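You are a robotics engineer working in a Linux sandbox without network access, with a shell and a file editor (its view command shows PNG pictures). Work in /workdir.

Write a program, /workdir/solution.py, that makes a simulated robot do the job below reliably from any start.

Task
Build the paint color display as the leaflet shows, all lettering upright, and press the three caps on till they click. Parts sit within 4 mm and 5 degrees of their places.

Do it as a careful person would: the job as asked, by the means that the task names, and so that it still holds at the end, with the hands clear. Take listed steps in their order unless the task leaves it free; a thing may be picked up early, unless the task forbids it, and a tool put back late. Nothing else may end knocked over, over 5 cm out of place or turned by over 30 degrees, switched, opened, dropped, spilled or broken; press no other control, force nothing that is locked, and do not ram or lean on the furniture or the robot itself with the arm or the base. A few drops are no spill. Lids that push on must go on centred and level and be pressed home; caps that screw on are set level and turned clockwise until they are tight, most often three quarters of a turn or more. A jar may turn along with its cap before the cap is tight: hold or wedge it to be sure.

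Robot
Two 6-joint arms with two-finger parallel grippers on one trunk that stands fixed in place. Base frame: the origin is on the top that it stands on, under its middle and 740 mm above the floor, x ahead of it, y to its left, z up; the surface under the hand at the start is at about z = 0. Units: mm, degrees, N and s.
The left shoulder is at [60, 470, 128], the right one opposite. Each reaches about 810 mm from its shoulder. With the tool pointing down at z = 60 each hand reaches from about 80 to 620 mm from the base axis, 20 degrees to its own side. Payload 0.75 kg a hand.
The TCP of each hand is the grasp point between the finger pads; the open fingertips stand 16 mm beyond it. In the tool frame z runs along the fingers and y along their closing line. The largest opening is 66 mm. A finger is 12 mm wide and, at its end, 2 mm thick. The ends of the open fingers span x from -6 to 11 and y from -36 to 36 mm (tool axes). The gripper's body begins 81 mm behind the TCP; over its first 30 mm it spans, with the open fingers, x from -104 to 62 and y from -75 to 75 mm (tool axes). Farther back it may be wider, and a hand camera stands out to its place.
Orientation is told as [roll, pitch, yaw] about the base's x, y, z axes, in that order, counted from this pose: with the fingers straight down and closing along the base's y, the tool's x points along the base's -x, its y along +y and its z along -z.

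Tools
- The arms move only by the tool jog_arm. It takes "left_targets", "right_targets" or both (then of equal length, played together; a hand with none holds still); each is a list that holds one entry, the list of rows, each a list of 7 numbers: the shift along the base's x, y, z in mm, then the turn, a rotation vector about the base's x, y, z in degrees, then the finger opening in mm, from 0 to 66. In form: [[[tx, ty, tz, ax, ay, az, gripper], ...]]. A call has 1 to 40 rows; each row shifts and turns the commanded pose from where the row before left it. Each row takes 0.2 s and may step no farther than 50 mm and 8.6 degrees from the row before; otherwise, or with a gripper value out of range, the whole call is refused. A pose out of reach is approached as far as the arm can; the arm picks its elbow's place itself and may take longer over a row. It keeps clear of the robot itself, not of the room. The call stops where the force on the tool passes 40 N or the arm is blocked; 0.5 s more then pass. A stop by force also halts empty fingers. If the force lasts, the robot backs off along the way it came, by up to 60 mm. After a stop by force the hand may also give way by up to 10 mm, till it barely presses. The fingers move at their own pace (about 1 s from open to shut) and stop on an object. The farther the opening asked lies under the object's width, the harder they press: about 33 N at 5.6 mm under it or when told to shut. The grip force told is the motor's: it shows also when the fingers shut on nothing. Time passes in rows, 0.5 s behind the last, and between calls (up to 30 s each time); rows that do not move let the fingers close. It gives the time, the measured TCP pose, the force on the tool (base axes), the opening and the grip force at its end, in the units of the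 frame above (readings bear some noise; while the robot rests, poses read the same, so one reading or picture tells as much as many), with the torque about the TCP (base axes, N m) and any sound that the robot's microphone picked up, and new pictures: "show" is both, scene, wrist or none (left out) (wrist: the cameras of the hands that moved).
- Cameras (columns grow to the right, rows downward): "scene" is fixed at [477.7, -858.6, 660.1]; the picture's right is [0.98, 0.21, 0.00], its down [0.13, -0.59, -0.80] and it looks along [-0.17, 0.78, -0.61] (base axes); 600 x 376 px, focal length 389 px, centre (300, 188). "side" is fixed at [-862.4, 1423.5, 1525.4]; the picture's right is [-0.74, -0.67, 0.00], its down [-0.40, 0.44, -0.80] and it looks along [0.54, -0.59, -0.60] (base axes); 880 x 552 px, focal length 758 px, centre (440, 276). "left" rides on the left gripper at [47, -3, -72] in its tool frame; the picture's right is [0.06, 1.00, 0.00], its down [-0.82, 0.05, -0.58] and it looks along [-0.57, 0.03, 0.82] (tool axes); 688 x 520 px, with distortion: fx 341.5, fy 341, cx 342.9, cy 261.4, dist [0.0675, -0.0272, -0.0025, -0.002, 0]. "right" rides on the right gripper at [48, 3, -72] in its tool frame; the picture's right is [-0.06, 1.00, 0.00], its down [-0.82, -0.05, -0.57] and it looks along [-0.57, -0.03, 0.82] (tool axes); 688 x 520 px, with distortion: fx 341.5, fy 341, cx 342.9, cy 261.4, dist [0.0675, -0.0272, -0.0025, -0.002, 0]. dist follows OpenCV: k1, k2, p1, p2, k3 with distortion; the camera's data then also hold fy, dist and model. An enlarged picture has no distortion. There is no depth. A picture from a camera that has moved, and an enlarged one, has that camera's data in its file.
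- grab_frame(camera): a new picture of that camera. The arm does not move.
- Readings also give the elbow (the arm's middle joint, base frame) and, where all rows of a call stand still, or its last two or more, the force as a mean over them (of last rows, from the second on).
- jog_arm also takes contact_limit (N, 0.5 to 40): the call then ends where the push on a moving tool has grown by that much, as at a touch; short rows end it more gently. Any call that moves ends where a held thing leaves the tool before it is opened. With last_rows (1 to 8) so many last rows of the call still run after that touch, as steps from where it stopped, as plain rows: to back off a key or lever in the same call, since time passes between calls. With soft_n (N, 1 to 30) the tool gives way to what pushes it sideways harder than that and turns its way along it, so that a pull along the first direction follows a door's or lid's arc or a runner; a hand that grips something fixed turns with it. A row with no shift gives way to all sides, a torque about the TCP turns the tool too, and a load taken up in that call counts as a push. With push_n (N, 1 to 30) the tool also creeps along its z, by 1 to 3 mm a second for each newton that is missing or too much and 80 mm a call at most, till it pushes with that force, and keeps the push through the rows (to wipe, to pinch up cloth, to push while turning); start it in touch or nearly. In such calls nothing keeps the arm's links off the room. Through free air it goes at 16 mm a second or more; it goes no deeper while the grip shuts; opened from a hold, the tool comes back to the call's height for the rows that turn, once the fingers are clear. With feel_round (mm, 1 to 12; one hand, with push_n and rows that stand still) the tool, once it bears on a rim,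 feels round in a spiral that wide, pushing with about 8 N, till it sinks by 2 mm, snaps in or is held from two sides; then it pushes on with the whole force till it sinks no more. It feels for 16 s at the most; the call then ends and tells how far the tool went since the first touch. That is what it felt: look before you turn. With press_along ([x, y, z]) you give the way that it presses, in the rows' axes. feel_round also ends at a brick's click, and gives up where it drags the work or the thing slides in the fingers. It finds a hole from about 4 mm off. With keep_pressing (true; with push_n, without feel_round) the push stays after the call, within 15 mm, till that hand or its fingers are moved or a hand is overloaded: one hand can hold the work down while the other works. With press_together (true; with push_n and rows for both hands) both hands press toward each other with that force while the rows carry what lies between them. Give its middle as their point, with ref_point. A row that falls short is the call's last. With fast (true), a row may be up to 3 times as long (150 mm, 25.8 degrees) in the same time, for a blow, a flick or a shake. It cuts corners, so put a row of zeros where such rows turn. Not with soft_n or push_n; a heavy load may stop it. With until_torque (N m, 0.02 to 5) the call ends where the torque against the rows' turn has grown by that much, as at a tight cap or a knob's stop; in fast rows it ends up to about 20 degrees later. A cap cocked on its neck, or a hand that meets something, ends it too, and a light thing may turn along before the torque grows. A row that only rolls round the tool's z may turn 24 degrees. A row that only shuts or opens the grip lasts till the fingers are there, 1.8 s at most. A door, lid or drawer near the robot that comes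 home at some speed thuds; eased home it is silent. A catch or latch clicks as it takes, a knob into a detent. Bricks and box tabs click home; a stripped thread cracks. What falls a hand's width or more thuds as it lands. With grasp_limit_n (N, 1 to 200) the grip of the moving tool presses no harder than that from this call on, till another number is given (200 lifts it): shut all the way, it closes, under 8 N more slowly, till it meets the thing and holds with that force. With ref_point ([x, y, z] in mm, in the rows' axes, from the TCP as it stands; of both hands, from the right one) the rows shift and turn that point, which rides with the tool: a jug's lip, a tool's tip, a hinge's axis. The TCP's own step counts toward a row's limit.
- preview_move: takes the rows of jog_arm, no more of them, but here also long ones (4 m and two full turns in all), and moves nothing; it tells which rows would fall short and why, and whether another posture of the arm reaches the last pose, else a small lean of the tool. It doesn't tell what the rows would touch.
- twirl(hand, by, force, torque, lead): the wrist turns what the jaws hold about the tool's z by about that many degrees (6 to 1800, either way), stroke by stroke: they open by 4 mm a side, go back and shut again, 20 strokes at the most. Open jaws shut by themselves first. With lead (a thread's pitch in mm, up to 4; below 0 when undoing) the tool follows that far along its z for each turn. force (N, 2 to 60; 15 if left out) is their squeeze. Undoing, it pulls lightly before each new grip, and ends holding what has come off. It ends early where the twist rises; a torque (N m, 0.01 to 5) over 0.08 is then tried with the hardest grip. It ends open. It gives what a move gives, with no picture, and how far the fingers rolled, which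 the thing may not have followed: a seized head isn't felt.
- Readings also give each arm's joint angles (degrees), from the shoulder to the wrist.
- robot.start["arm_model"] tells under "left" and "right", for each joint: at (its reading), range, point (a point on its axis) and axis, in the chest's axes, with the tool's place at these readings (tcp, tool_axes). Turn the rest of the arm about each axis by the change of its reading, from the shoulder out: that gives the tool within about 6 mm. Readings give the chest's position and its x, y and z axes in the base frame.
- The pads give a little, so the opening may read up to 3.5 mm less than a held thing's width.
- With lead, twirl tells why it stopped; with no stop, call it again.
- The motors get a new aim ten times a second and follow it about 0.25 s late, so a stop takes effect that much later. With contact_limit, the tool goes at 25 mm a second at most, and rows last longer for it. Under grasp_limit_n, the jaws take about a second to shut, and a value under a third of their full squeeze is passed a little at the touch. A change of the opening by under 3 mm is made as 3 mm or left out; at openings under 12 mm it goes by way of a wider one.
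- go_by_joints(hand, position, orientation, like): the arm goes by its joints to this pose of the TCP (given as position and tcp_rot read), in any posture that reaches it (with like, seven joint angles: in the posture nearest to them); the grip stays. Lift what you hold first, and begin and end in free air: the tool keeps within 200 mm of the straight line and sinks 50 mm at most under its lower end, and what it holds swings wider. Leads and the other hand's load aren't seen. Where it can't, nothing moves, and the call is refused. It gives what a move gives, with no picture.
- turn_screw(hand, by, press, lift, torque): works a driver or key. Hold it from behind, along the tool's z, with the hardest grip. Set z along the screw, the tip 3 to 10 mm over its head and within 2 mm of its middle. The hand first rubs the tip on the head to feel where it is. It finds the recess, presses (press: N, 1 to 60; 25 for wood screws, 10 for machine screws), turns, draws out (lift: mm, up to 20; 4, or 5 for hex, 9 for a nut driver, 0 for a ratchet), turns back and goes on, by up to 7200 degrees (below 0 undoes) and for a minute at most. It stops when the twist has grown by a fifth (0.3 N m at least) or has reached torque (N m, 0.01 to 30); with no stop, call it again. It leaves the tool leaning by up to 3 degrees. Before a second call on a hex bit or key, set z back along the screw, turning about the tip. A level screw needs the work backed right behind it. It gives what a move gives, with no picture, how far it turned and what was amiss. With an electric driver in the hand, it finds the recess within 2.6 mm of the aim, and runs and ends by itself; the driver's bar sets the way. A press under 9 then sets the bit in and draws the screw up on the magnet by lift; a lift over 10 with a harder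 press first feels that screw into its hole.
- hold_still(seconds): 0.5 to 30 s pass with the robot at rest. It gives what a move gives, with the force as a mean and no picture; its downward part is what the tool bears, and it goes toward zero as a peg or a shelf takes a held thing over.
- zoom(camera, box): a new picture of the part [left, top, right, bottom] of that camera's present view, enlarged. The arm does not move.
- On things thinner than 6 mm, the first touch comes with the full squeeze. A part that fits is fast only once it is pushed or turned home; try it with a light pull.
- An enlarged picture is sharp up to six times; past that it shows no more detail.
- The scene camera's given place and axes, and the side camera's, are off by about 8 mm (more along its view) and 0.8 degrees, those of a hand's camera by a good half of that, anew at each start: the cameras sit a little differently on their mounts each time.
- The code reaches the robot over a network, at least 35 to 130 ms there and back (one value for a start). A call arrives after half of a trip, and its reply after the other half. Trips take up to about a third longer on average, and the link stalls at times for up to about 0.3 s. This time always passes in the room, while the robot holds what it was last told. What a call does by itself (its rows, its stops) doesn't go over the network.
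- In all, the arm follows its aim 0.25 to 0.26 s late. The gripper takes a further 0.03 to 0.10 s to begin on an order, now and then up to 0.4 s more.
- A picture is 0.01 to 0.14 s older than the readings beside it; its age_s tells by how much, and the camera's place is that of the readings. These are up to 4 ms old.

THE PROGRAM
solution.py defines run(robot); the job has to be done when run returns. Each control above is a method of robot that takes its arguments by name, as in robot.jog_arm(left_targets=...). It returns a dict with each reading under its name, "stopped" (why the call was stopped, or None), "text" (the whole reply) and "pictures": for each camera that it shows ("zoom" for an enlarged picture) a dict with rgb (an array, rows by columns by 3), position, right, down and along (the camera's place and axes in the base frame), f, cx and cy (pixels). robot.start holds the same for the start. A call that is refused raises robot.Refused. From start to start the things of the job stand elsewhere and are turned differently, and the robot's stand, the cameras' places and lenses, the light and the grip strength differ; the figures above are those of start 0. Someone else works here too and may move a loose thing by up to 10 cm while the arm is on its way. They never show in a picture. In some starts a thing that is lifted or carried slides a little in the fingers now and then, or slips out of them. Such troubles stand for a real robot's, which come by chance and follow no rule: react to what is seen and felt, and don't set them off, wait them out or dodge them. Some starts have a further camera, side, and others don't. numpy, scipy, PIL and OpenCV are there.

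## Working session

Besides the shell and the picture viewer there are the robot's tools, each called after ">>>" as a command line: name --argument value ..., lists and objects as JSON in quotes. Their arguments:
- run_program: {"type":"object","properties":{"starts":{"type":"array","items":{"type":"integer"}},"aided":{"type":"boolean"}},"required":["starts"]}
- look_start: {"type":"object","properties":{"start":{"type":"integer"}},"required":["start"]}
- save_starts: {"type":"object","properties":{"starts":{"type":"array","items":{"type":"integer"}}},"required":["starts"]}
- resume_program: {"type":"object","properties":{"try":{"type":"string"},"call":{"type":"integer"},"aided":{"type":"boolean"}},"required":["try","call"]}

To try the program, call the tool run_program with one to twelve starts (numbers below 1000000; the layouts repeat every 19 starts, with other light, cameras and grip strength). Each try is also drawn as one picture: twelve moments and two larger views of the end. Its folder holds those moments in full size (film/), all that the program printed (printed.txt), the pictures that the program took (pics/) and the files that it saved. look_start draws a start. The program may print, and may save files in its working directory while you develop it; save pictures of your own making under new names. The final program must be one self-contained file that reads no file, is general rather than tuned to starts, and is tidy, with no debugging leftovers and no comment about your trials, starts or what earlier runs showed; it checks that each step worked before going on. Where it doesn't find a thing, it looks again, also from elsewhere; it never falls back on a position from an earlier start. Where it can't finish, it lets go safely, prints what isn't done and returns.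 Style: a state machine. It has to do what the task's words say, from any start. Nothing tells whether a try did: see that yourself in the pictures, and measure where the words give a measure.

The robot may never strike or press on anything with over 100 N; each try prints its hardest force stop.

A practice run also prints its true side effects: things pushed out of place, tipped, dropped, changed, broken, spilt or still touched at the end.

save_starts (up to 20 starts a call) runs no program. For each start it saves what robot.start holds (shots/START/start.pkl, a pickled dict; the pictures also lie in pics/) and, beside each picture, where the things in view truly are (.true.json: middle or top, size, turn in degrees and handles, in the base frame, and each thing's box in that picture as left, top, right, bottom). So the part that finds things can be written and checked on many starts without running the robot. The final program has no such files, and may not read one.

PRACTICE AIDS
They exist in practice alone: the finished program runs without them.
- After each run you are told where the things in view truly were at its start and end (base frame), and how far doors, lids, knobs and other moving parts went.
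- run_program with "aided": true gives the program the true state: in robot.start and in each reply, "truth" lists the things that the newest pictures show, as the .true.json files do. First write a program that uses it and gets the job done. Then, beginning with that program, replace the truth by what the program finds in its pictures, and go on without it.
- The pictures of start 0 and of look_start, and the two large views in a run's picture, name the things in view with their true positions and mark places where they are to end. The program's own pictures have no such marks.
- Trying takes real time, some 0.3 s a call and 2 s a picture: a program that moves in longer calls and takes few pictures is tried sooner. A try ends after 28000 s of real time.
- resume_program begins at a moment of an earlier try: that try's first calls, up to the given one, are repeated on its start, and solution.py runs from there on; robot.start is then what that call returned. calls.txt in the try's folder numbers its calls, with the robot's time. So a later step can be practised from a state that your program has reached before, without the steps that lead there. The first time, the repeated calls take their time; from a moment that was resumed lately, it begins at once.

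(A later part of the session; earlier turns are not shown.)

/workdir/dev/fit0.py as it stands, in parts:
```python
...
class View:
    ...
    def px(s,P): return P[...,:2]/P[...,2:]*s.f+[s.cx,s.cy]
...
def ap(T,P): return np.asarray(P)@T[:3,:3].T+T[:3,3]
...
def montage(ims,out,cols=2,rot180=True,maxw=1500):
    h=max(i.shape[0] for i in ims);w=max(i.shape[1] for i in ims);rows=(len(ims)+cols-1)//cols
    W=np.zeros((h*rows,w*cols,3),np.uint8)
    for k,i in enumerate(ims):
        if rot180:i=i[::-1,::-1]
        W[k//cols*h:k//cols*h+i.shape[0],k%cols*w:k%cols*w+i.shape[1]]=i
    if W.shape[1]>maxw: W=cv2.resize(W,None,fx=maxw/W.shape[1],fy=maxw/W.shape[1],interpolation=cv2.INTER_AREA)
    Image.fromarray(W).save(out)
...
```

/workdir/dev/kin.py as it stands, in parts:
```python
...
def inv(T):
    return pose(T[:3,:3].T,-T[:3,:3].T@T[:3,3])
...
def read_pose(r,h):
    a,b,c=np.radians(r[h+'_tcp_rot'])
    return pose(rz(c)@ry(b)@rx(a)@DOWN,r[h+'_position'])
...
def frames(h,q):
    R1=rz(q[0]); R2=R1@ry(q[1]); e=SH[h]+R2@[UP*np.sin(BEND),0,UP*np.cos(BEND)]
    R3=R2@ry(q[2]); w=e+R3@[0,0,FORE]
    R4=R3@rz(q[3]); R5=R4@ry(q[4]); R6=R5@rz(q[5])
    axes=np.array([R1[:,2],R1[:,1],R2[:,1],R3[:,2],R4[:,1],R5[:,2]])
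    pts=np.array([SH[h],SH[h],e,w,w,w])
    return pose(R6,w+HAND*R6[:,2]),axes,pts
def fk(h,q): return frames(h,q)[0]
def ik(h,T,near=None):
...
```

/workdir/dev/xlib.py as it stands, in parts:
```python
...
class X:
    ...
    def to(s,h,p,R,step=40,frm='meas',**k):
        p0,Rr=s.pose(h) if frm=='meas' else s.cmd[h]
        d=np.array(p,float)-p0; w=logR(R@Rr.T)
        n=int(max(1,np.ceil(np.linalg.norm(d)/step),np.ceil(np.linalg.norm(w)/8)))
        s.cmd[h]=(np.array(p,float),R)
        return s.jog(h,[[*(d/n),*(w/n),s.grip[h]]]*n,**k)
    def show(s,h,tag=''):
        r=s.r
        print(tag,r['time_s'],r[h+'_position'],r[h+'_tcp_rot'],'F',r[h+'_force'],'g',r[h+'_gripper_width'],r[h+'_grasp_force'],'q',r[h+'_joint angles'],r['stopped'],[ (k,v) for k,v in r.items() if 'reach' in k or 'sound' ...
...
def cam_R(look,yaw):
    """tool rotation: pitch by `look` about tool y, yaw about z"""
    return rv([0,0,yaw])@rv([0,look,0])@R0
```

```bash
cd /workdir; grep -v '^\.\.' runs/007_start3/printed.txt | tail -14; cat > /tmp/t6.py <<'E'
import sys; sys.path.insert(0,'/workdir/dev')
from fit0 import *
log=pickle.load(open('/workdir/runs/007_start3/log.pkl','rb'))
pq=None
for n,(h,k,qc,r) in enumerate(log):
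    q=ik(h,read_pose(r,h))
    if pq is not None and 41<=n<67: print(k,r['time_s'],'dcmd',np.degrees(qc-pc),'dq',np.degrees(q-pq),'lead',np.degrees(qc-q))
    pq,pc=q,qc
for b in range(0,len(log),41):
    L=log[b:b+41]; Q=np.degrees([ik(h,read_pose(r,h)) for h,k,qc,r in L]); C=np.degrees([e[2] for e in L]); D=(C-Q)[1:]; S=np.sign(np.diff(C,axis=0))
    print(L[0][0],Q[0],'\n   +',np.array([D[S[:,j]>0,j].mean() for j in range(6)]),np.array([D[S[:,j]>0,j].std() for j in range(6)]),'\n   -',np.array([D[S[:,j]<0,j].mean() for j in range(6)]),np.array([D[S[:,j]<0,j].std() for j in range(6)]))
E
python3 /tmp/t6.py
```

```text
right_wrist_torque: [-0.05, 0.09, -0.03]
right_gripper_width: 65.9
right_grasp_force: 0.0
right_joint angles: [45.2, 6.9, 0.0, 77.9, 0.2, 97.3, 45.2]
right_elbow: [127.1, -403.1, 418.9]
chest position: [0.1, -0.1, 127.8]
chest axes: [[1.0, 0.0, 0.0], [0.0, 1.0, 0.0], [0.0, 0.0, 1.0]]
[397.4, -62.1, 241.5]
[221.4, -249.6, 143.3]
[199.5, -25.8, 142.7]
[327.4, 199.8, 255.3]
[397.7, 61.5, 241.5]
[221.0, 250.4, 143.8]
[199.9, 25.2, 143.3]
go 36.9 dcmd [ -2.71  16.15 -21.9   21.62 -21.42 -82.97] dq [ -2.86  14.3  -21.81  21.17 -20.76 -82.72] lead [-0.14 -0.25 -0.83  0.31 -0.53 -0.21]
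0 38.0 dcmd [ 0.82 -3.14  3.53 -2.98  2.94  2.98] dq [ 0.44 -0.87  2.83 -2.57  2.06  2.33] lead [ 0.24 -2.53 -0.13 -0.11  0.36  0.44]
1 38.8 dcmd [ 0.1  -0.24  0.17 -0.09  0.03  0.07] dq [ 0.07 -0.02 -0.02 -0.15  0.41  0.11] lead [ 0.27 -2.75  0.06 -0.05 -0.03  0.4 ]
2 39.5 dcmd [ 0.14 -0.04  0.06 -0.02  0.25  0.2 ] dq [ 0.24 -0.41  0.38 -0.06 -0.02  0.24] lead [ 0.17 -2.37 -0.26 -0.    0.24  0.35]
3 40.3 dcmd [ 0.1  -0.21  0.17 -0.26  0.37  0.14] dq [ 0.04  0.03 -0.01 -0.22  0.67  0.09] lead [ 0.23 -2.61 -0.08 -0.05 -0.06  0.4 ]
4 41.0 dcmd [0. 0. 0. 0. 0. 0.] dq [ 0.09 -0.07  0.07 -0.11 -0.07  0.1 ] lead [ 0.14 -2.54 -0.15  0.06  0.01  0.3 ]
0 42.2 dcmd [ 1.19  2.48 -2.72  1.65 -1.69  1.89] dq [ 1.1   0.34 -2.33  1.49 -0.95  2.03] lead [ 0.23 -0.4  -0.53  0.23 -0.73  0.16]
1 43.1 dcmd [ 0.33  0.18 -0.11  0.17 -0.11  0.29] dq [ 0.43 -0.08  0.17  0.18 -0.7   0.33] lead [ 0.13 -0.14 -0.82  0.21 -0.13  0.13]
2 43.9 dcmd [ 0.02  0.12 -0.13  0.07 -0.3   0.07] dq [ 0.03  0.4  -0.58 -0.05  0.15  0.17] lead [ 0.13 -0.43 -0.36  0.33 -0.58  0.03]
3 44.6 dcmd [ 0.12  0.02 -0.3   0.15 -0.26  0.09] dq [ 0.13 -0.04  0.    0.35 -0.46  0.04] lead [ 0.12 -0.36 -0.67  0.13 -0.38  0.08]
4 45.4 dcmd [0. 0. 0. 0. 0. 0.] dq [ 0.    0.1  -0.17  0.14  0.03 -0.01] lead [ 0.12 -0.46 -0.5  -0.01 -0.4   0.09]
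0 46.5 dcmd [-1.37  2.94 -4.13  1.48 -2.24  1.81] dq [-0.91  2.69 -3.73  0.96 -2.32  1.99] lead [-0.34 -0.22 -0.91  0.51 -0.32 -0.08]
1 47.3 dcmd [-0.18  0.09 -0.36  0.12 -0.38  0.04] dq [-0.42  0.04 -0.23  0.57 -0.53 -0.05] lead [-0.1  -0.16 -1.03  0.06 -0.17  0.01]
2 48.0 dcmd [-0.17  0.18 -0.28  0.14 -0.2   0.03] dq [-0.14  0.35 -0.66  0.    0.08  0.03] lead [-0.13 -0.34 -0.66  0.2  -0.45  0.01]
3 48.8 dcmd [-0.12  0.29 -0.04  0.19 -0.09  0.07] dq [-0.03  0.13 -0.28 -0.07 -0.23  0.1 ] lead [-0.22 -0.18 -0.42  0.46 -0.31 -0.02]
4 49.5 dcmd [0. 0. 0. 0. 0. 0.] dq [-0.02 -0.01  0.03  0.01 -0.02 -0.02] lead [-0.21 -0.17 -0.45  0.45 -0.29  0.01]
0 50.7 dcmd [-1.   -3.04  3.85  2.37  2.87 -2.87] dq [-1.12 -0.49  3.24  2.66  2.39 -2.68] lead [-0.09 -2.73  0.16  0.16  0.19 -0.19]
1 51.4 dcmd [-0.19 -0.26  0.22  0.12  0.18 -0.29] dq [-0.15 -0.38  0.46  0.09  0.1  -0.16] lead [-0.14 -2.62 -0.08  0.2   0.27 -0.31]
2 52.2 dcmd [-0.22 -0.25  0.19  0.38  0.31 -0.05] dq [-0.04 -0.45  0.54 -0.03  0.   -0.05] lead [-0.32 -2.42 -0.43  0.61  0.58 -0.32]
3 53.0 dcmd [-0.33 -0.37  0.33  0.14  0.15 -0.1 ] dq [-0.4  -0.31  0.13  0.31  0.39 -0.18] lead [-0.25 -2.48 -0.23  0.44  0.34 -0.23]
4 53.9 dcmd [0. 0. 0. 0. 0. 0.] dq [-0.1   0.01 -0.04  0.3   0.31 -0.03] lead [-0.15 -2.49 -0.19  0.14  0.03 -0.2 ]
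0 55.0 dcmd [-1.32  3.69 -4.13 -2.45 -1.76  2.69] dq [-1.26  1.17 -3.12 -2.35 -1.49  2.3 ] lead [-0.21  0.03 -1.2   0.03 -0.24  0.18]
1 55.8 dcmd [-0.15  0.36 -0.13 -0.04 -0.29  0.04] dq [-0.22  0.64 -0.64 -0.03 -0.12 -0.02] lead [-0.13 -0.25 -0.69  0.03 -0.41  0.24]
2 56.5 dcmd [-0.35  0.16 -0.31 -0.02 -0.22  0.27] dq [-0.4   0.19 -0.13  0.03 -0.28  0.15] lead [-0.08 -0.28 -0.87 -0.02 -0.34  0.37]
3 57.4 dcmd [-0.05  0.24 -0.06 -0.12 -0.15  0.25] dq [-0.11  0.27 -0.13  0.01 -0.14 -0.04] lead [-0.03 -0.31 -0.8  -0.15 -0.35  0.66]
4 58.1 dcmd [0. 0. 0. 0. 0. 0.] dq [ 0.02  0.06 -0.19 -0.25 -0.03  0.47] lead [-0.05 -0.37 -0.6   0.1  -0.32  0.19]
right [45.2   6.85 77.97  0.22 97.23 45.21] 
   + [ 0.16 -0.11  0.14  0.16  0.22  0.22] [0.1  0.14 0.17 0.08 0.16 0.18] 
   - [-0.25 -2.15 -0.84 -0.16 -0.22 -0.21] [0.07 0.09 0.15 0.14 0.16 0.11]
right [ 45.28  21.59  60.86  13.99  78.6  -35.07] 
   + [ 0.21 -0.25 -0.11  0.3   0.19  0.21] [0.06 0.12 0.24 0.17 0.23 0.19] 
   - [-0.17 -2.6  -0.76 -0.09 -0.37 -0.21] [0.09 0.12 0.21 0.09 0.17 0.15]
right [ 46.71 -11.37 119.68  10.01  75.66  73.86] 
   + [0.15 0.08 0.11 0.24 0.26 0.19] [0.1  0.07 0.09 0.12 0.11 0.07] 
   - [-0.22 -1.68 -0.86 -0.18 -0.18 -0.28] [0.13 0.15 0.08 0.14 0.14 0.13]
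right [72.87 10.38 95.21 -0.86 55.72  3.77] 
   + [ 0.15 -0.05  0.02  0.17  0.21  0.19] [0.09 0.12 0.13 0.17 0.15 0.19] 
   - [-0.16 -2.3  -0.81 -0.12 -0.2  -0.11] [0.07 0.11 0.11 0.17 0.18 0.17]
left [-45.3    4.9   78.78  -0.01  97.17 -45.39] 
   + [ 0.24 -0.2  -0.13  0.14  0.21  0.25] [0.07 0.11 0.15 0.09 0.13 0.08] 
   - [-0.2  -1.93 -0.66 -0.15 -0.18 -0.11] [0.08 0.19 0.13 0.16 0.14 0.12]
left [-45.28  21.47  61.12 -14.07  78.14  34.85] 
   + [ 0.19 -0.29 -0.18  0.07  0.17  0.1 ] [0.08 0.12 0.2  0.11 0.2  0.13] 
   - [-0.2  -2.38 -0.88 -0.27 -0.16 -0.17] [0.06 0.15 0.21 0.15 0.13 0.2 ]
left [-46.55 -11.7  119.91 -10.17  75.58 -73.87] 
   + [0.24 0.04 0.03 0.12 0.11 0.22] [0.12 0.09 0.12 0.16 0.14 0.22] 
   - [-0.2  -1.26 -0.73 -0.14 -0.28 -0.09] [0.14 0.16 0.09 0.11 0.15 0.1 ]
left [-73.    10.55  94.84   1.3   56.05  -4.24] 
   + [ 0.15 -0.24  0.02  0.2   0.04  0.11] [0.07 0.07 0.1  0.14 0.19 0.21] 
   - [-0.24 -2.21 -0.75 -0.07 -0.23 -0.16] [0.09 0.1  0.12 0.21 0.15 0.2 ]
```

```bash
cd /workdir; cat > /tmp/t7.py <<'E'
import sys; sys.path.insert(0,'/workdir/dev')
from fit0 import *
log=pickle.load(open('/workdir/runs/006_start0/log.pkl','rb'))
pics=[e for e in log if e[0]=='pic' and e[2] is not None][4:]
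def true(h,T,off):
    q=ik(h,T); return fk(h,q+np.radians(off))
ims=[]
for e,ax,o in ((pics[1],0,(0,0)),(pics[2],1,(0,0)),(pics[3],1,(0,0))):
    v=View(e[4]); TL=read_pose(e[6],'left'); TR=read_pose(e[6],'right')
    C=true('left',TL,[-1,.6,-.55,4.45,1.39,2.8])@inv(TL)@v.C; R=true('right',TR,[0,.2,0,1.5,-.85,-2.0])
    g=np.stack(np.meshgrid(np.arange(-125,125,.5),np.arange(-260,40,.5)),-1); P=np.zeros(g.shape[:2]+(3,)); P[...,ax]=g[...,0];P[...,2]=g[...,1]
    if ax==1: P[...,0]=-15
    uv=v.px(ap(inv(C)@R,P)).astype(np.float32); im=cv2.remap(v.rgb,uv[...,0],uv[...,1],cv2.INTER_CUBIC); im=(255*(im/255)**.5).astype(np.uint8)
    for a in range(-120,121,20):
        for b in range(-260,41,20): cv2.circle(im,((a+125)*2,(b+260)*2),3 if a%100==0 and b%100==0 else 1,(255,0,0),-1)
    ims.append(im)
montage(ims,'/tmp/a.png',3,False)
E
python3 /tmp/t7.py
```

```text
(no output)
```

View /tmp/a.png

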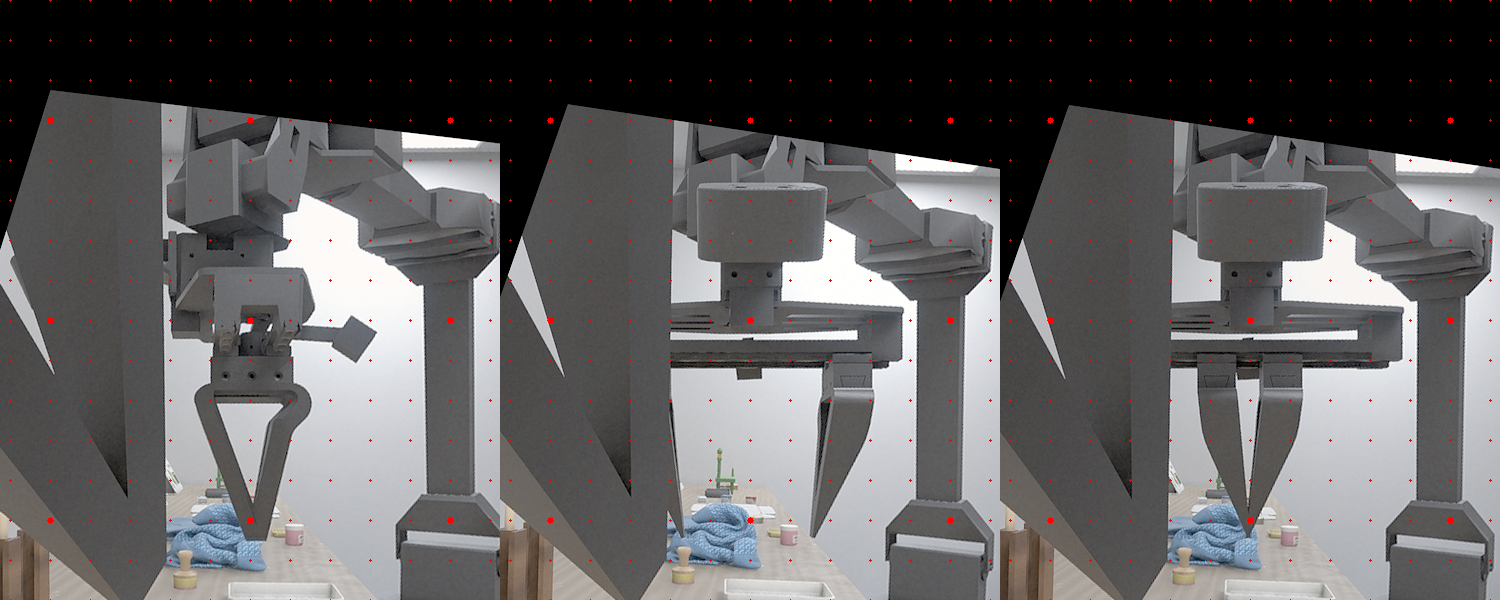

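```bash
cd /workdir; cat > /tmp/t8.py <<'E'
import sys; sys.path.insert(0,'/workdir/dev')
from fit0 import *
log=pickle.load(open('/workdir/runs/007_start3/log.pkl','rb'))
for b in range(0,len(log),41):
    L=log[b:b+41]; D=[];TA=[];ER=[]
    for h,k,qc,r in L:
        T=read_pose(r,h); q=ik(h,T); _,ax,pt=frames(h,q); J=np.vstack([np.cross(ax,(T[:3,3]-pt)/1000).T,ax.T])
        D.append(qc-q); TA.append(J.T@np.r_[r[h+'_force'],r[h+'_wrist_torque']])
    D=np.array(D);TA=np.array(TA); S=np.sign(np.diff([e[2] for e in L],axis=0))
    k=np.array([np.polyfit(D[:,j],TA[:,j],1)[0] for j in range(6)]); cc=np.array([np.corrcoef(D[:,j],TA[:,j])[0,1] for j in range(6)])
    K=np.diag(-k); C=J@np.linalg.inv(K)@J.T
    res=np.array([np.where(S[:,j]>0,D[1:,j]-D[1:][S[:,j]>0,j].mean(),D[1:,j]-D[1:][S[:,j]<0,j].mean()) for j in range(6)]).T[np.abs(S[:,0])>0]
    print(h,'k',k,'corr',cc,'compl mm/N',np.diag(C)[:3]*1000,'scatter',(res@J.T).std(0)*[1000,1000,1000,57,57,57])
E
python3 /tmp/t8.py
cat > solution.py <<'E'
import sys; sys.path.insert(0,'/workdir/dev')
from xlib import *
import kin, cv2
def run(robot):
    x=X(robot); out=[]
    def keep(h):
        z=robot.grab_frame(camera=h); p=dict(z['pictures'][h]); out.append((h,p,{a:b for a,b in x.r.items() if a not in('pictures','truth')},z['truth']))
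    def go(h,p,pitch,yaw):
        x.to(h,p,cam_R(pitch,yaw),frm='cmd',step=40); x.r=robot.hold_still(seconds=.5); x.show(h)
    go('left',[300,330,290],0,0)
    for h,s in (('right',-1),('left',1)):
        go(h,[330,s*130,280],0,0); keep(h)
        for p,pitch,yaw in (([230,s*60,280],5,0),([130,s*170,290],22,0),([190,s*330,290],15,0),([260,s*500,290],0,0),([400,s*480,290],0,0),([400,s*260,290],0,0),([280,s*300,300],0,0)):
            go(h,p,pitch,yaw); keep(h)
    for cam in('scene','side'):
        z=robot.grab_frame(camera=cam); out.append((cam,dict(z['pictures'][cam]),{a:b for a,b in x.r.items() if a not in('pictures','truth')},z['truth']))
    pickle.dump(out,open('survey.pkl','wb'))
    print(' '*3000)
E
```

```text
right k [  5.52 -26.21 -98.06  -4.97 -60.68  -3.24] corr [ 0.1  -0.68 -0.84 -0.15 -0.49 -0.56] compl mm/N [-6.91 -8.24  5.95] scatter [0.39 0.44 0.64 0.13 0.16 0.11]
right k [ -61.85   14.23 -214.58   -5.74 -126.66   -1.78] corr [-0.53  0.42 -0.83 -0.17 -0.53 -0.31] compl mm/N [  6.07   5.22 -20.3 ] scatter [0.65 0.64 1.16 0.19 0.19 0.13]
right k [  -4.87   -4.95 -141.83   -4.45   10.11   -0.79] corr [-0.1  -0.2  -0.96 -0.16  0.06 -0.15] compl mm/N [12.9   7.84 16.38] scatter [0.34 0.42 0.58 0.13 0.13 0.13]
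right k [  -4.43  -24.23 -123.43   -2.37   -9.55   -1.62] corr [-0.07 -0.69 -0.88 -0.13 -0.07 -0.29] compl mm/N [43.87 10.31  8.02] scatter [0.43 0.57 0.75 0.18 0.15 0.16]
left k [ -20.92  -16.18 -111.9     1.24   -8.41   -2.1 ] corr [-0.49 -0.5  -0.69  0.05 -0.06 -0.35] compl mm/N [-9.61 -8.39 11.86] scatter [0.6  0.56 0.96 0.17 0.16 0.13]
left k [-44.17  -7.83 -86.     5.58 -68.31  -0.83] corr [-0.48 -0.27 -0.56  0.21 -0.37 -0.18] compl mm/N [ 1.36  0.5  37.54] scatter [0.51 0.46 0.8  0.14 0.16 0.15]
left k [ -15.85   -6.53 -114.65  -10.7   -28.3    -2.53] corr [-0.39 -0.21 -0.87 -0.24 -0.26 -0.36] compl mm/N [ 5.42  4.65 11.2 ] scatter [0.46 0.34 0.48 0.18 0.15 0.13]
left k [ -15.84  -19.45 -117.73   -0.46   63.73   -0.5 ] corr [-0.24 -0.58 -0.91 -0.02  0.53 -0.08] compl mm/N [69.36  3.41 12.43] scatter [0.43 0.33 0.53 0.13 0.13 0.12]
```

>>> run_program --starts '[1,5,6,8,12,13,15,16,104,218]' --aided true

```text
start 1: the program ran to its end; ended at 48 s after 52 calls; force stops 0; side effects: none; picture: runs/008_start1/film.png
truly, at the start (base frame, mm): display plinth middle [379.0, -47.0, 17.0], turned -90.0 degrees; title sign middle [182.0, -195.0, 16.0], turned -35.0 degrees; top rail middle [240.0, -30.0, 6.0], turned -90.0 degrees; grooved post middle [371.0, -272.0, 93.0], turned -82.0 degrees; grooved post middle [380.0, -337.0, 93.0], turned -82.0 degrees; grooved post middle [389.0, -403.0, 93.0], turned -82.0 degrees; red sample slat middle [575.0, 229.0, 16.0], turned 69.0 degrees; orange sample slat middle [276.0, 114.0, 16.0], turned -177.0 degrees; yellow sample slat middle [541.0, 411.0, 16.0], turned 136.0 degrees; white sample slat middle [503.0, 272.0, 16.0], turned 115.0 degrees; black sample slat middle [268.0, 426.0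, 16.0], turned 162.0 degrees; blue sample slat middle [172.0, 80.0, 16.0], turned -48.0 degrees; green sample slat middle [334.0, 324.0, 22.0], turned -90.0 degrees; pink sample slat middle [117.0, 253.0, 16.0], turned 83.0 degrees; china post cap middle [478.0, -92.0, 12.0], turned -43.0 degrees; china post cap middle [173.0, -37.0, 12.0], turned 165.0 degrees
truly, at the end (base frame, mm): display plinth middle [379.0, -47.0, 17.0], turned -90.0 degrees; title sign middle [182.0, -195.0, 16.0], turned -35.0 degrees; top rail middle [240.0, -30.0, 6.0], turned -90.0 degrees; grooved post middle [371.0, -272.0, 93.0], turned -82.0 degrees; grooved post middle [380.0, -337.0, 93.0], turned -82.0 degrees; grooved post middle [389.0, -403.0, 93.0], turned -82.0 degrees; red sample slat middle [575.0, 229.0, 16.0], turned 69.0 degrees; orange sample slat middle [276.0, 114.0, 16.0], turned -177.0 degrees; yellow sample slat middle [541.0, 411.0, 16.0], turned 136.0 degrees; white sample slat middle [503.0, 272.0, 16.0], turned 115.0 degrees; black sample slat middle [268.0, 426.0, 16.0], turned 162.0 degrees; blue sample slat middle [172.0, 80.0, 16.0], turned -48.0 degrees; green sample slat middle [334.0, 324.0, 22.0], turned -90.0 degrees; pink sample slat middle [117.0, 253.0, 16.0], turned 83.0 degrees; china post cap middle [478.0, -92.0, 12.0], turned -43.0 degrees; china post cap middle [173.0, -37.0, 12.0], turned 165.0 degrees

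start 5: the program ran to its end; ended at 46 s after 52 calls; force stops 0; side effects: none; picture: runs/008_start5/film.png
truly, at the start (base frame, mm): display plinth middle [398.0, -163.0, 17.0], turned -88.0 degrees; title sign middle [174.0, -246.0, 12.0], turned 102.0 degrees; top rail middle [175.0, -189.0, 6.0], turned 139.0 degrees; grooved post middle [485.0, -357.0, 93.0], turned -96.0 degrees; grooved post middle [478.0, -423.0, 93.0], turned -96.0 degrees; grooved post middle [471.0, -488.0, 93.0], turned -96.0 degrees; red sample slat middle [326.0, 336.0, 16.0], turned -106.0 degrees; orange sample slat middle [486.0, 145.0, 16.0], turned -131.0 degrees; yellow sample slat middle [205.0, -64.0, 16.0], turned -16.0 degrees; white sample slat middle [292.0, 224.0, 22.0], turned -90.0 degrees; black sample slat middle [456.0, 21.0, 16.0], turned 164.0 degrees; blue sample slat middle [141.0, 45.0, 16.0], turned 140.0 degrees; green sample slat middle [235.0, 52.0, 16.0], turned -103.0 degrees; pink sample slat middle [141.0, 130.0, 16.0], turned 134.0 degrees; china post cap middle [443.0, -564.0, 12.0], turned -169.0 degrees; china post cap middle [249.0, -325.0, 12.0], turned 94.0 degrees
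truly, at the end (base frame, mm): display plinth middle [398.0, -163.0, 17.0], turned -88.0 degrees; title sign middle [174.0, -246.0, 12.0], turned 102.0 degrees; top rail middle [175.0, -189.0, 6.0], turned 139.0 degrees; grooved post middle [485.0, -357.0, 93.0], turned -96.0 degrees; grooved post middle [478.0, -423.0, 93.0], turned -96.0 degrees; grooved post middle [471.0, -488.0, 93.0], turned -96.0 degrees; red sample slat middle [326.0, 336.0, 16.0], turned -106.0 degrees; orange sample slat middle [486.0, 145.0, 16.0], turned -131.0 degrees; yellow sample slat middle [205.0, -64.0, 16.0], turned -16.0 degrees; white sample slat middle [292.0, 224.0, 22.0], turned -90.0 degrees; black sample slat middle [456.0, 21.0, 16.0], turned 164.0 degrees; blue sample slat middle [141.0, 45.0, 16.0], turned 140.0 degrees; green sample slat middle [235.0, 52.0, 16.0], turned -103.0 degrees; pink sample slat middle [141.0, 130.0, 16.0], turned 134.0 degrees; china post cap middle [443.0, -564.0, 12.0], turned -169.0 degrees; china post cap middle [249.0, -325.0, 12.0], turned 94.0 degrees

start 6: the program ran to its end; ended at 47 s after 52 calls; force stops 0; side effects: none; picture: runs/008_start6/film.png
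truly, at the start (base frame, mm): display plinth middle [390.0, -74.0, 17.0], turned -91.0 degrees; title sign middle [225.0, -69.0, 28.0], turned 15.0 degrees; top rail middle [198.0, -36.0, 6.0], turned -66.0 degrees; grooved post middle [456.0, -276.0, 93.0], turned -91.0 degrees; grooved post middle [454.0, -342.0, 93.0], turned -91.0 degrees; grooved post middle [453.0, -408.0, 93.0], turned -91.0 degrees; red sample slat middle [480.0, 199.0, 16.0], turned 70.0 degrees; orange sample slat middle [365.0, 428.0, 16.0], turned 100.0 degrees; yellow sample slat middle [492.0, 314.0, 16.0], turned -75.0 degrees; white sample slat middle [214.0, 131.0, 16.0], turned -14.0 degrees; black sample slat middle [488.0, 431.0, 16.0], turned -141.0 degrees; blue sample slat middle [109.0, 173.0, 16.0], turned -47.0 degrees; green sample slat middle [387.0, 112.0, 16.0], turned -24.0 degrees; pink sample slat middle [204.0, 350.0, 16.0], turned 80.0 degrees; china post cap middle [636.0, -331.0, 12.0], turned 18.0 degrees; china post cap middle [112.0, -189.0, 12.0], turned 97.0 degrees
truly, at the end (base frame, mm): display plinth middle [390.0, -74.0, 17.0], turned -91.0 degrees; title sign middle [225.0, -69.0, 28.0], turned 15.0 degrees; top rail middle [198.0, -36.0, 6.0], turned -66.0 degrees; grooved post middle [456.0, -276.0, 93.0], turned -91.0 degrees; grooved post middle [454.0, -342.0, 93.0], turned -91.0 degrees; grooved post middle [453.0, -408.0, 93.0], turned -91.0 degrees; red sample slat middle [480.0, 199.0, 16.0], turned 70.0 degrees; orange sample slat middle [365.0, 428.0, 16.0], turned 100.0 degrees; yellow sample slat middle [492.0, 314.0, 16.0], turned -75.0 degrees; white sample slat middle [214.0, 131.0, 16.0], turned -14.0 degrees; black sample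 slat middle [488.0, 431.0, 16.0], turned -141.0 degrees; blue sample slat middle [109.0, 173.0, 16.0], turned -47.0 degrees; green sample slat middle [387.0, 112.0, 16.0], turned -24.0 degrees; pink sample slat middle [204.0, 350.0, 16.0], turned 80.0 degrees; china post cap middle [636.0, -331.0, 12.0], turned 18.0 degrees; china post cap middle [112.0, -189.0, 12.0], turned 97.0 degrees

start 8: the program ran to its end; ended at 47 s after 52 calls; force stops 0; side effects: none; picture: runs/008_start8/film.png
truly, at the start (base frame, mm): display plinth middle [432.0, 62.0, 17.0], turned -81.0 degrees; title sign middle [458.0, -109.0, 16.0], turned -7.0 degrees; top rail middle [180.0, 254.0, 6.0], turned -120.0 degrees; grooved post middle [414.0, -193.0, 93.0], turned -82.0 degrees; grooved post middle [422.0, -259.0, 93.0], turned -82.0 degrees; grooved post middle [431.0, -324.0, 93.0], turned -82.0 degrees; red sample slat middle [241.0, 16.0, 16.0], turned 143.0 degrees; orange sample slat middle [350.0, 519.0, 16.0], turned 9.0 degrees; yellow sample slat middle [472.0, 303.0, 16.0], turned 68.0 degrees; white sample slat middle [292.0, 424.0, 22.0], turned -90.0 degrees; black sample slat middle [418.0, 424.0, 22.0], turned -90.0 degrees; blue sample slat middle [208.0, 458.0, 16.0], turned -85.0 degrees; green sample slat middle [497.0, 418.0, 16.0], turned -92.0 degrees; pink sample slat middle [292.0, 316.0, 22.0], turned -90.0 degrees; china post cap middle [310.0, -23.0, 12.0], turned -171.0 degrees; china post cap middle [305.0, -385.0, 12.0], turned -56.0 degrees
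truly, at the end (base frame, mm): display plinth middle [432.0, 62.0, 17.0], turned -81.0 degrees; title sign middle [458.0, -109.0, 16.0], turned -7.0 degrees; top rail middle [180.0, 254.0, 6.0], turned -120.0 degrees; grooved post middle [414.0, -193.0, 93.0], turned -82.0 degrees; grooved post middle [422.0, -259.0, 93.0], turned -82.0 degrees; grooved post middle [431.0, -324.0, 93.0], turned -82.0 degrees; red sample slat middle [241.0, 16.0, 16.0], turned 143.0 degrees; orange sample slat middle [350.0, 519.0, 16.0], turned 9.0 degrees; yellow sample slat middle [472.0, 303.0, 16.0], turned 68.0 degrees; white sample slat middle [292.0, 424.0, 22.0], turned -90.0 degrees; black sample slat middle [418.0, 424.0, 22.0], turned -90.0 degrees; blue sample slat middle [208.0, 458.0, 16.0], turned -85.0 degrees; green sample slat middle [497.0, 418.0, 16.0], turned -92.0 degrees; pink sample slat middle [292.0, 316.0, 22.0], turned -90.0 degrees; china post cap middle [310.0, -23.0, 12.0], turned -171.0 degrees; china post cap middle [305.0, -385.0, 12.0], turned -56.0 degrees

start 12: the program ran to its end; ended at 45 s after 52 calls; force stops 0; side effects: none; picture: runs/008_start12/film.png
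truly, at the start (base frame, mm): display plinth middle [413.0, -84.0, 17.0], turned 88.0 degrees; title sign middle [277.0, -97.0, 28.0], turned 162.0 degrees; top rail middle [268.0, -132.0, 6.0], turned 90.0 degrees; grooved post middle [320.0, -309.0, 93.0], turned -90.0 degrees; grooved post middle [320.0, -375.0, 93.0], turned -90.0 degrees; grooved post middle [320.0, -441.0, 93.0], turned -90.0 degrees; red sample slat middle [240.0, 190.0, 16.0], turned 72.0 degrees; orange sample slat middle [135.0, 304.0, 16.0], turned 175.0 degrees; yellow sample slat middle [452.0, 91.0, 5.0], turned 13.0 degrees; white sample slat middle [292.0, 274.0, 22.0], turned -90.0 degrees; black sample slat middle [139.0, 159.0, 16.0], turned 96.0 degrees; blue sample slat middle [489.0, 363.0, 16.0], turned -30.0 degrees; green sample slat middle [253.0, 55.0, 16.0], turned 137.0 degrees; pink sample slat middle [552.0, 231.0, 16.0], turned 76.0 degrees; china post cap middle [129.0, -13.0, 12.0], turned -100.0 degrees; china post cap middle [518.0, -428.0, 12.0], turned -20.0 degrees
truly, at the end (base frame, mm): display plinth middle [413.0, -84.0, 17.0], turned 88.0 degrees; title sign middle [277.0, -97.0, 28.0], turned 162.0 degrees; top rail middle [268.0, -132.0, 6.0], turned 90.0 degrees; grooved post middle [320.0, -309.0, 93.0], turned -90.0 degrees; grooved post middle [320.0, -375.0, 93.0], turned -90.0 degrees; grooved post middle [320.0, -441.0, 93.0], turned -90.0 degrees; red sample slat middle [240.0, 190.0, 16.0], turned 72.0 degrees; orange sample slat middle [135.0, 304.0, 16.0], turned 175.0 degrees; yellow sample slat middle [452.0, 91.0, 5.0], turned 13.0 degrees; white sample slat middle [292.0, 274.0, 22.0], turned -90.0 degrees; black sample slat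 middle [139.0, 159.0, 16.0], turned 96.0 degrees; blue sample slat middle [489.0, 363.0, 16.0], turned -30.0 degrees; green sample slat middle [253.0, 55.0, 16.0], turned 137.0 degrees; pink sample slat middle [552.0, 231.0, 16.0], turned 76.0 degrees; china post cap middle [129.0, -13.0, 12.0], turned -100.0 degrees; china post cap middle [518.0, -428.0, 12.0], turned -20.0 degrees

start 13: the program ran to its end; ended at 47 s after 52 calls; force stops 0; side effects: none; picture: runs/008_start13/film.png
truly, at the start (base frame, mm): display plinth middle [251.0, -14.0, 17.0], turned -92.0 degrees; title sign middle [60.0, -195.0, 16.0], turned -153.0 degrees; top rail middle [83.0, -16.0, 6.0], turned -89.0 degrees; grooved post middle [390.0, -230.0, 93.0], turned -102.0 degrees; grooved post middle [376.0, -294.0, 93.0], turned -102.0 degrees; grooved post middle [362.0, -359.0, 93.0], turned -102.0 degrees; red sample slat middle [497.0, 355.0, 16.0], turned -29.0 degrees; orange sample slat middle [119.0, 219.0, 16.0], turned 89.0 degrees; yellow sample slat middle [53.0, 230.0, 16.0], turned 67.0 degrees; white sample slat middle [153.0, 65.0, 16.0], turned -98.0 degrees; black sample slat middle [481.0, 244.0, 16.0], turned -3.0 degrees; blue sample slat middle [350.0, -20.0, 16.0], turned 102.0 degrees; green sample slat middle [283.0, 449.0, 16.0], turned -37.0 degrees; pink sample slat middle [142.0, -63.0, 16.0], turned 106.0 degrees; china post cap middle [421.0, -483.0, 12.0], turned -128.0 degrees; china post cap middle [159.0, -153.0, 12.0], turned -64.0 degrees
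truly, at the end (base frame, mm): display plinth middle [251.0, -14.0, 17.0], turned -92.0 degrees; title sign middle [60.0, -195.0, 16.0], turned -153.0 degrees; top rail middle [83.0, -16.0, 6.0], turned -89.0 degrees; grooved post middle [390.0, -230.0, 93.0], turned -102.0 degrees; grooved post middle [376.0, -294.0, 93.0], turned -102.0 degrees; grooved post middle [362.0, -359.0, 93.0], turned -102.0 degrees; red sample slat middle [497.0, 355.0, 16.0], turned -29.0 degrees; orange sample slat middle [119.0, 219.0, 16.0], turned 89.0 degrees; yellow sample slat middle [53.0, 230.0, 16.0], turned 67.0 degrees; white sample slat middle [153.0, 65.0, 16.0], turned -98.0 degrees; black sample slat middle [481.0, 244.0, 16.0], turned -3.0 degrees; blue sample slat middle [350.0, -20.0, 16.0], turned 102.0 degrees; green sample slat middle [283.0, 449.0, 16.0], turned -37.0 degrees; pink sample slat middle [142.0, -63.0, 16.0], turned 106.0 degrees; china post cap middle [421.0, -483.0, 12.0], turned -128.0 degrees; china post cap middle [159.0, -153.0, 12.0], turned -64.0 degrees

start 15: the program ran to its end; ended at 45 s after 52 calls; force stops 0; side effects: none; picture: runs/008_start15/film.png
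truly, at the start (base frame, mm): display plinth middle [217.0, -173.0, 17.0], turned -66.0 degrees; title sign middle [476.0, -85.0, 16.0], turned 65.0 degrees; top rail middle [181.0, 108.0, 6.0], turned 84.0 degrees; grooved post middle [430.0, -225.0, 93.0], turned -94.0 degrees; grooved post middle [426.0, -291.0, 93.0], turned -94.0 degrees; grooved post middle [422.0, -357.0, 93.0], turned -94.0 degrees; red sample slat middle [375.0, 135.0, 5.0], turned 175.0 degrees; orange sample slat middle [179.0, 337.0, 16.0], turned -16.0 degrees; yellow sample slat middle [274.0, 144.0, 16.0], turned 129.0 degrees; white sample slat middle [374.0, 450.0, 16.0], turned -40.0 degrees; black sample slat middle [484.0, 191.0, 16.0], turned 179.0 degrees; blue sample slat middle [394.0, 68.0, 16.0], turned 106.0 degrees; green sample slat middle [473.0, 371.0, 16.0], turned -85.0 degrees; pink sample slat middle [269.0, 35.0, 16.0], turned -67.0 degrees; china post cap middle [286.0, -398.0, 12.0], turned 179.0 degrees; china post cap middle [185.0, -367.0, 12.0], turned -122.0 degrees
truly, at the end (base frame, mm): display plinth middle [217.0, -173.0, 17.0], turned -66.0 degrees; title sign middle [476.0, -85.0, 16.0], turned 65.0 degrees; top rail middle [181.0, 108.0, 6.0], turned 84.0 degrees; grooved post middle [430.0, -225.0, 93.0], turned -94.0 degrees; grooved post middle [426.0, -291.0, 93.0], turned -94.0 degrees; grooved post middle [422.0, -357.0, 93.0], turned -94.0 degrees; red sample slat middle [375.0, 135.0, 5.0], turned 175.0 degrees; orange sample slat middle [179.0, 337.0, 16.0], turned -16.0 degrees; yellow sample slat middle [274.0, 144.0, 16.0], turned 129.0 degrees; white sample slat middle [374.0, 450.0, 16.0], turned -40.0 degrees; black sample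 slat middle [484.0, 191.0, 16.0], turned 179.0 degrees; blue sample slat middle [394.0, 68.0, 16.0], turned 106.0 degrees; green sample slat middle [473.0, 371.0, 16.0], turned -85.0 degrees; pink sample slat middle [269.0, 35.0, 16.0], turned -67.0 degrees; china post cap middle [286.0, -398.0, 12.0], turned 179.0 degrees; china post cap middle [185.0, -367.0, 12.0], turned -122.0 degrees

start 16: the program ran to its end; ended at 46 s after 52 calls; force stops 0; side effects: none; picture: runs/008_start16/film.png
truly, at the start (base frame, mm): display plinth middle [349.0, -6.0, 17.0], turned -76.0 degrees; title sign middle [189.0, -26.0, 4.0], turned -102.0 degrees; top rail middle [177.0, 71.0, 6.0], turned -122.0 degrees; grooved post middle [327.0, -207.0, 93.0], turned -84.0 degrees; grooved post middle [334.0, -273.0, 93.0], turned -84.0 degrees; grooved post middle [340.0, -339.0, 93.0], turned -84.0 degrees; red sample slat middle [284.0, 266.0, 22.0], turned -90.0 degrees; orange sample slat middle [326.0, 374.0, 22.0], turned -90.0 degrees; yellow sample slat middle [471.0, 310.0, 16.0], turned 37.0 degrees; white sample slat middle [294.0, 493.0, 16.0], turned -42.0 degrees; black sample slat middle [505.0, 404.0, 16.0], turned 149.0 degrees; blue sample slat middle [467.0, 86.0, 16.0], turned -101.0 degrees; green sample slat middle [173.0, 341.0, 16.0], turned 51.0 degrees; pink sample slat middle [72.0, 217.0, 16.0], turned 159.0 degrees; china post cap middle [181.0, -236.0, 12.0], turned -26.0 degrees; china post cap middle [329.0, -466.0, 12.0], turned -47.0 degrees
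truly, at the end (base frame, mm): display plinth middle [349.0, -6.0, 17.0], turned -76.0 degrees; title sign middle [189.0, -26.0, 4.0], turned -102.0 degrees; top rail middle [177.0, 71.0, 6.0], turned -122.0 degrees; grooved post middle [327.0, -207.0, 93.0], turned -84.0 degrees; grooved post middle [334.0, -273.0, 93.0], turned -84.0 degrees; grooved post middle [340.0, -339.0, 93.0], turned -84.0 degrees; red sample slat middle [284.0, 266.0, 22.0], turned -90.0 degrees; orange sample slat middle [326.0, 374.0, 22.0], turned -90.0 degrees; yellow sample slat middle [471.0, 310.0, 16.0], turned 37.0 degrees; white sample slat middle [294.0, 493.0, 16.0], turned -42.0 degrees; black sample slat middle [505.0, 404.0, 16.0], turned 149.0 degrees; blue sample slat middle [467.0, 86.0, 16.0], turned -101.0 degrees; green sample slat middle [173.0, 341.0, 16.0], turned 51.0 degrees; pink sample slat middle [72.0, 217.0, 16.0], turned 159.0 degrees; china post cap middle [181.0, -236.0, 12.0], turned -26.0 degrees; china post cap middle [329.0, -466.0, 12.0], turned -47.0 degrees

start 104: the program ran to its end; ended at 50 s after 52 calls; force stops 0; side effects: none; picture: runs/008_start104/film.png
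truly, at the start (base frame, mm): display plinth middle [257.0, -11.0, 17.0], turned -92.0 degrees; title sign middle [68.0, -245.0, 16.0], turned 103.0 degrees; top rail middle [137.0, -115.0, 6.0], turned 91.0 degrees; grooved post middle [332.0, -216.0, 93.0], turned -70.0 degrees; grooved post middle [355.0, -278.0, 93.0], turned -70.0 degrees; grooved post middle [377.0, -340.0, 93.0], turned -70.0 degrees; red sample slat middle [560.0, 208.0, 16.0], turned -144.0 degrees; orange sample slat middle [263.0, 315.0, 22.0], turned -87.0 degrees; yellow sample slat middle [372.0, 9.0, 16.0], turned -68.0 degrees; white sample slat middle [106.0, 63.0, 16.0], turned -132.0 degrees; black sample slat middle [65.0, 173.0, 16.0], turned 86.0 degrees; blue sample slat middle [291.0, 416.0, 16.0], turned 153.0 degrees; green sample slat middle [386.0, 186.0, 16.0], turned -135.0 degrees; pink sample slat middle [396.0, 342.0, 16.0], turned -52.0 degrees; china post cap middle [471.0, -440.0, 12.0], turned 27.0 degrees; china post cap middle [93.0, -339.0, 12.0], turned 154.0 degrees
truly, at the end (base frame, mm): display plinth middle [257.0, -11.0, 17.0], turned -92.0 degrees; title sign middle [68.0, -245.0, 16.0], turned 103.0 degrees; top rail middle [137.0, -115.0, 6.0], turned 91.0 degrees; grooved post middle [332.0, -216.0, 93.0], turned -70.0 degrees; grooved post middle [355.0, -278.0, 93.0], turned -70.0 degrees; grooved post middle [377.0, -340.0, 93.0], turned -70.0 degrees; red sample slat middle [560.0, 208.0, 16.0], turned -144.0 degrees; orange sample slat middle [263.0, 315.0, 22.0], turned -87.0 degrees; yellow sample slat middle [372.0, 9.0, 16.0], turned -68.0 degrees; white sample slat middle [106.0, 63.0, 16.0], turned -132.0 degrees; black sample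 slat middle [65.0, 173.0, 16.0], turned 86.0 degrees; blue sample slat middle [291.0, 416.0, 16.0], turned 153.0 degrees; green sample slat middle [386.0, 186.0, 16.0], turned -135.0 degrees; pink sample slat middle [396.0, 342.0, 16.0], turned -52.0 degrees; china post cap middle [471.0, -440.0, 12.0], turned 27.0 degrees; china post cap middle [93.0, -339.0, 12.0], turned 154.0 degrees

start 218: the program ran to its end; ended at 45 s after 52 calls; force stops 0; side effects: none; picture: runs/008_start218/film.png
truly, at the start (base frame, mm): display plinth middle [257.0, -11.0, 17.0], turned -92.0 degrees; title sign middle [68.0, -245.0, 16.0], turned 103.0 degrees; top rail middle [137.0, -115.0, 6.0], turned 91.0 degrees; grooved post middle [332.0, -216.0, 93.0], turned -70.0 degrees; grooved post middle [355.0, -278.0, 93.0], turned -70.0 degrees; grooved post middle [377.0, -340.0, 93.0], turned -70.0 degrees; red sample slat middle [560.0, 208.0, 16.0], turned -144.0 degrees; orange sample slat middle [263.0, 315.0, 22.0], turned -87.0 degrees; yellow sample slat middle [372.0, 9.0, 16.0], turned -68.0 degrees; white sample slat middle [106.0, 63.0, 16.0], turned -132.0 degrees; black sample slat middle [65.0, 173.0, 16.0], turned 86.0 degrees; blue sample slat middle [291.0, 416.0, 16.0], turned 153.0 degrees; green sample slat middle [386.0, 186.0, 16.0], turned -135.0 degrees; pink sample slat middle [396.0, 342.0, 16.0], turned -52.0 degrees; china post cap middle [471.0, -440.0, 12.0], turned 27.0 degrees; china post cap middle [93.0, -339.0, 12.0], turned 154.0 degrees
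truly, at the end (base frame, mm): display plinth middle [257.0, -11.0, 17.0], turned -92.0 degrees; title sign middle [68.0, -245.0, 16.0], turned 103.0 degrees; top rail middle [137.0, -115.0, 6.0], turned 91.0 degrees; grooved post middle [332.0, -216.0, 93.0], turned -70.0 degrees; grooved post middle [355.0, -278.0, 93.0], turned -70.0 degrees; grooved post middle [377.0, -340.0, 93.0], turned -70.0 degrees; red sample slat middle [560.0, 208.0, 16.0], turned -144.0 degrees; orange sample slat middle [263.0, 315.0, 22.0], turned -87.0 degrees; yellow sample slat middle [372.0, 9.0, 16.0], turned -68.0 degrees; white sample slat middle [106.0, 63.0, 16.0], turned -132.0 degrees; black sample slat middle [65.0, 173.0, 16.0], turned 86.0 degrees; blue sample slat middle [291.0, 416.0, 16.0], turned 153.0 degrees; green sample slat middle [386.0, 186.0, 16.0], turned -135.0 degrees; pink sample slat middle [396.0, 342.0, 16.0], turned -52.0 degrees; china post cap middle [471.0, -440.0, 12.0], turned 27.0 degrees; china post cap middle [93.0, -339.0, 12.0], turned 154.0 degrees
```

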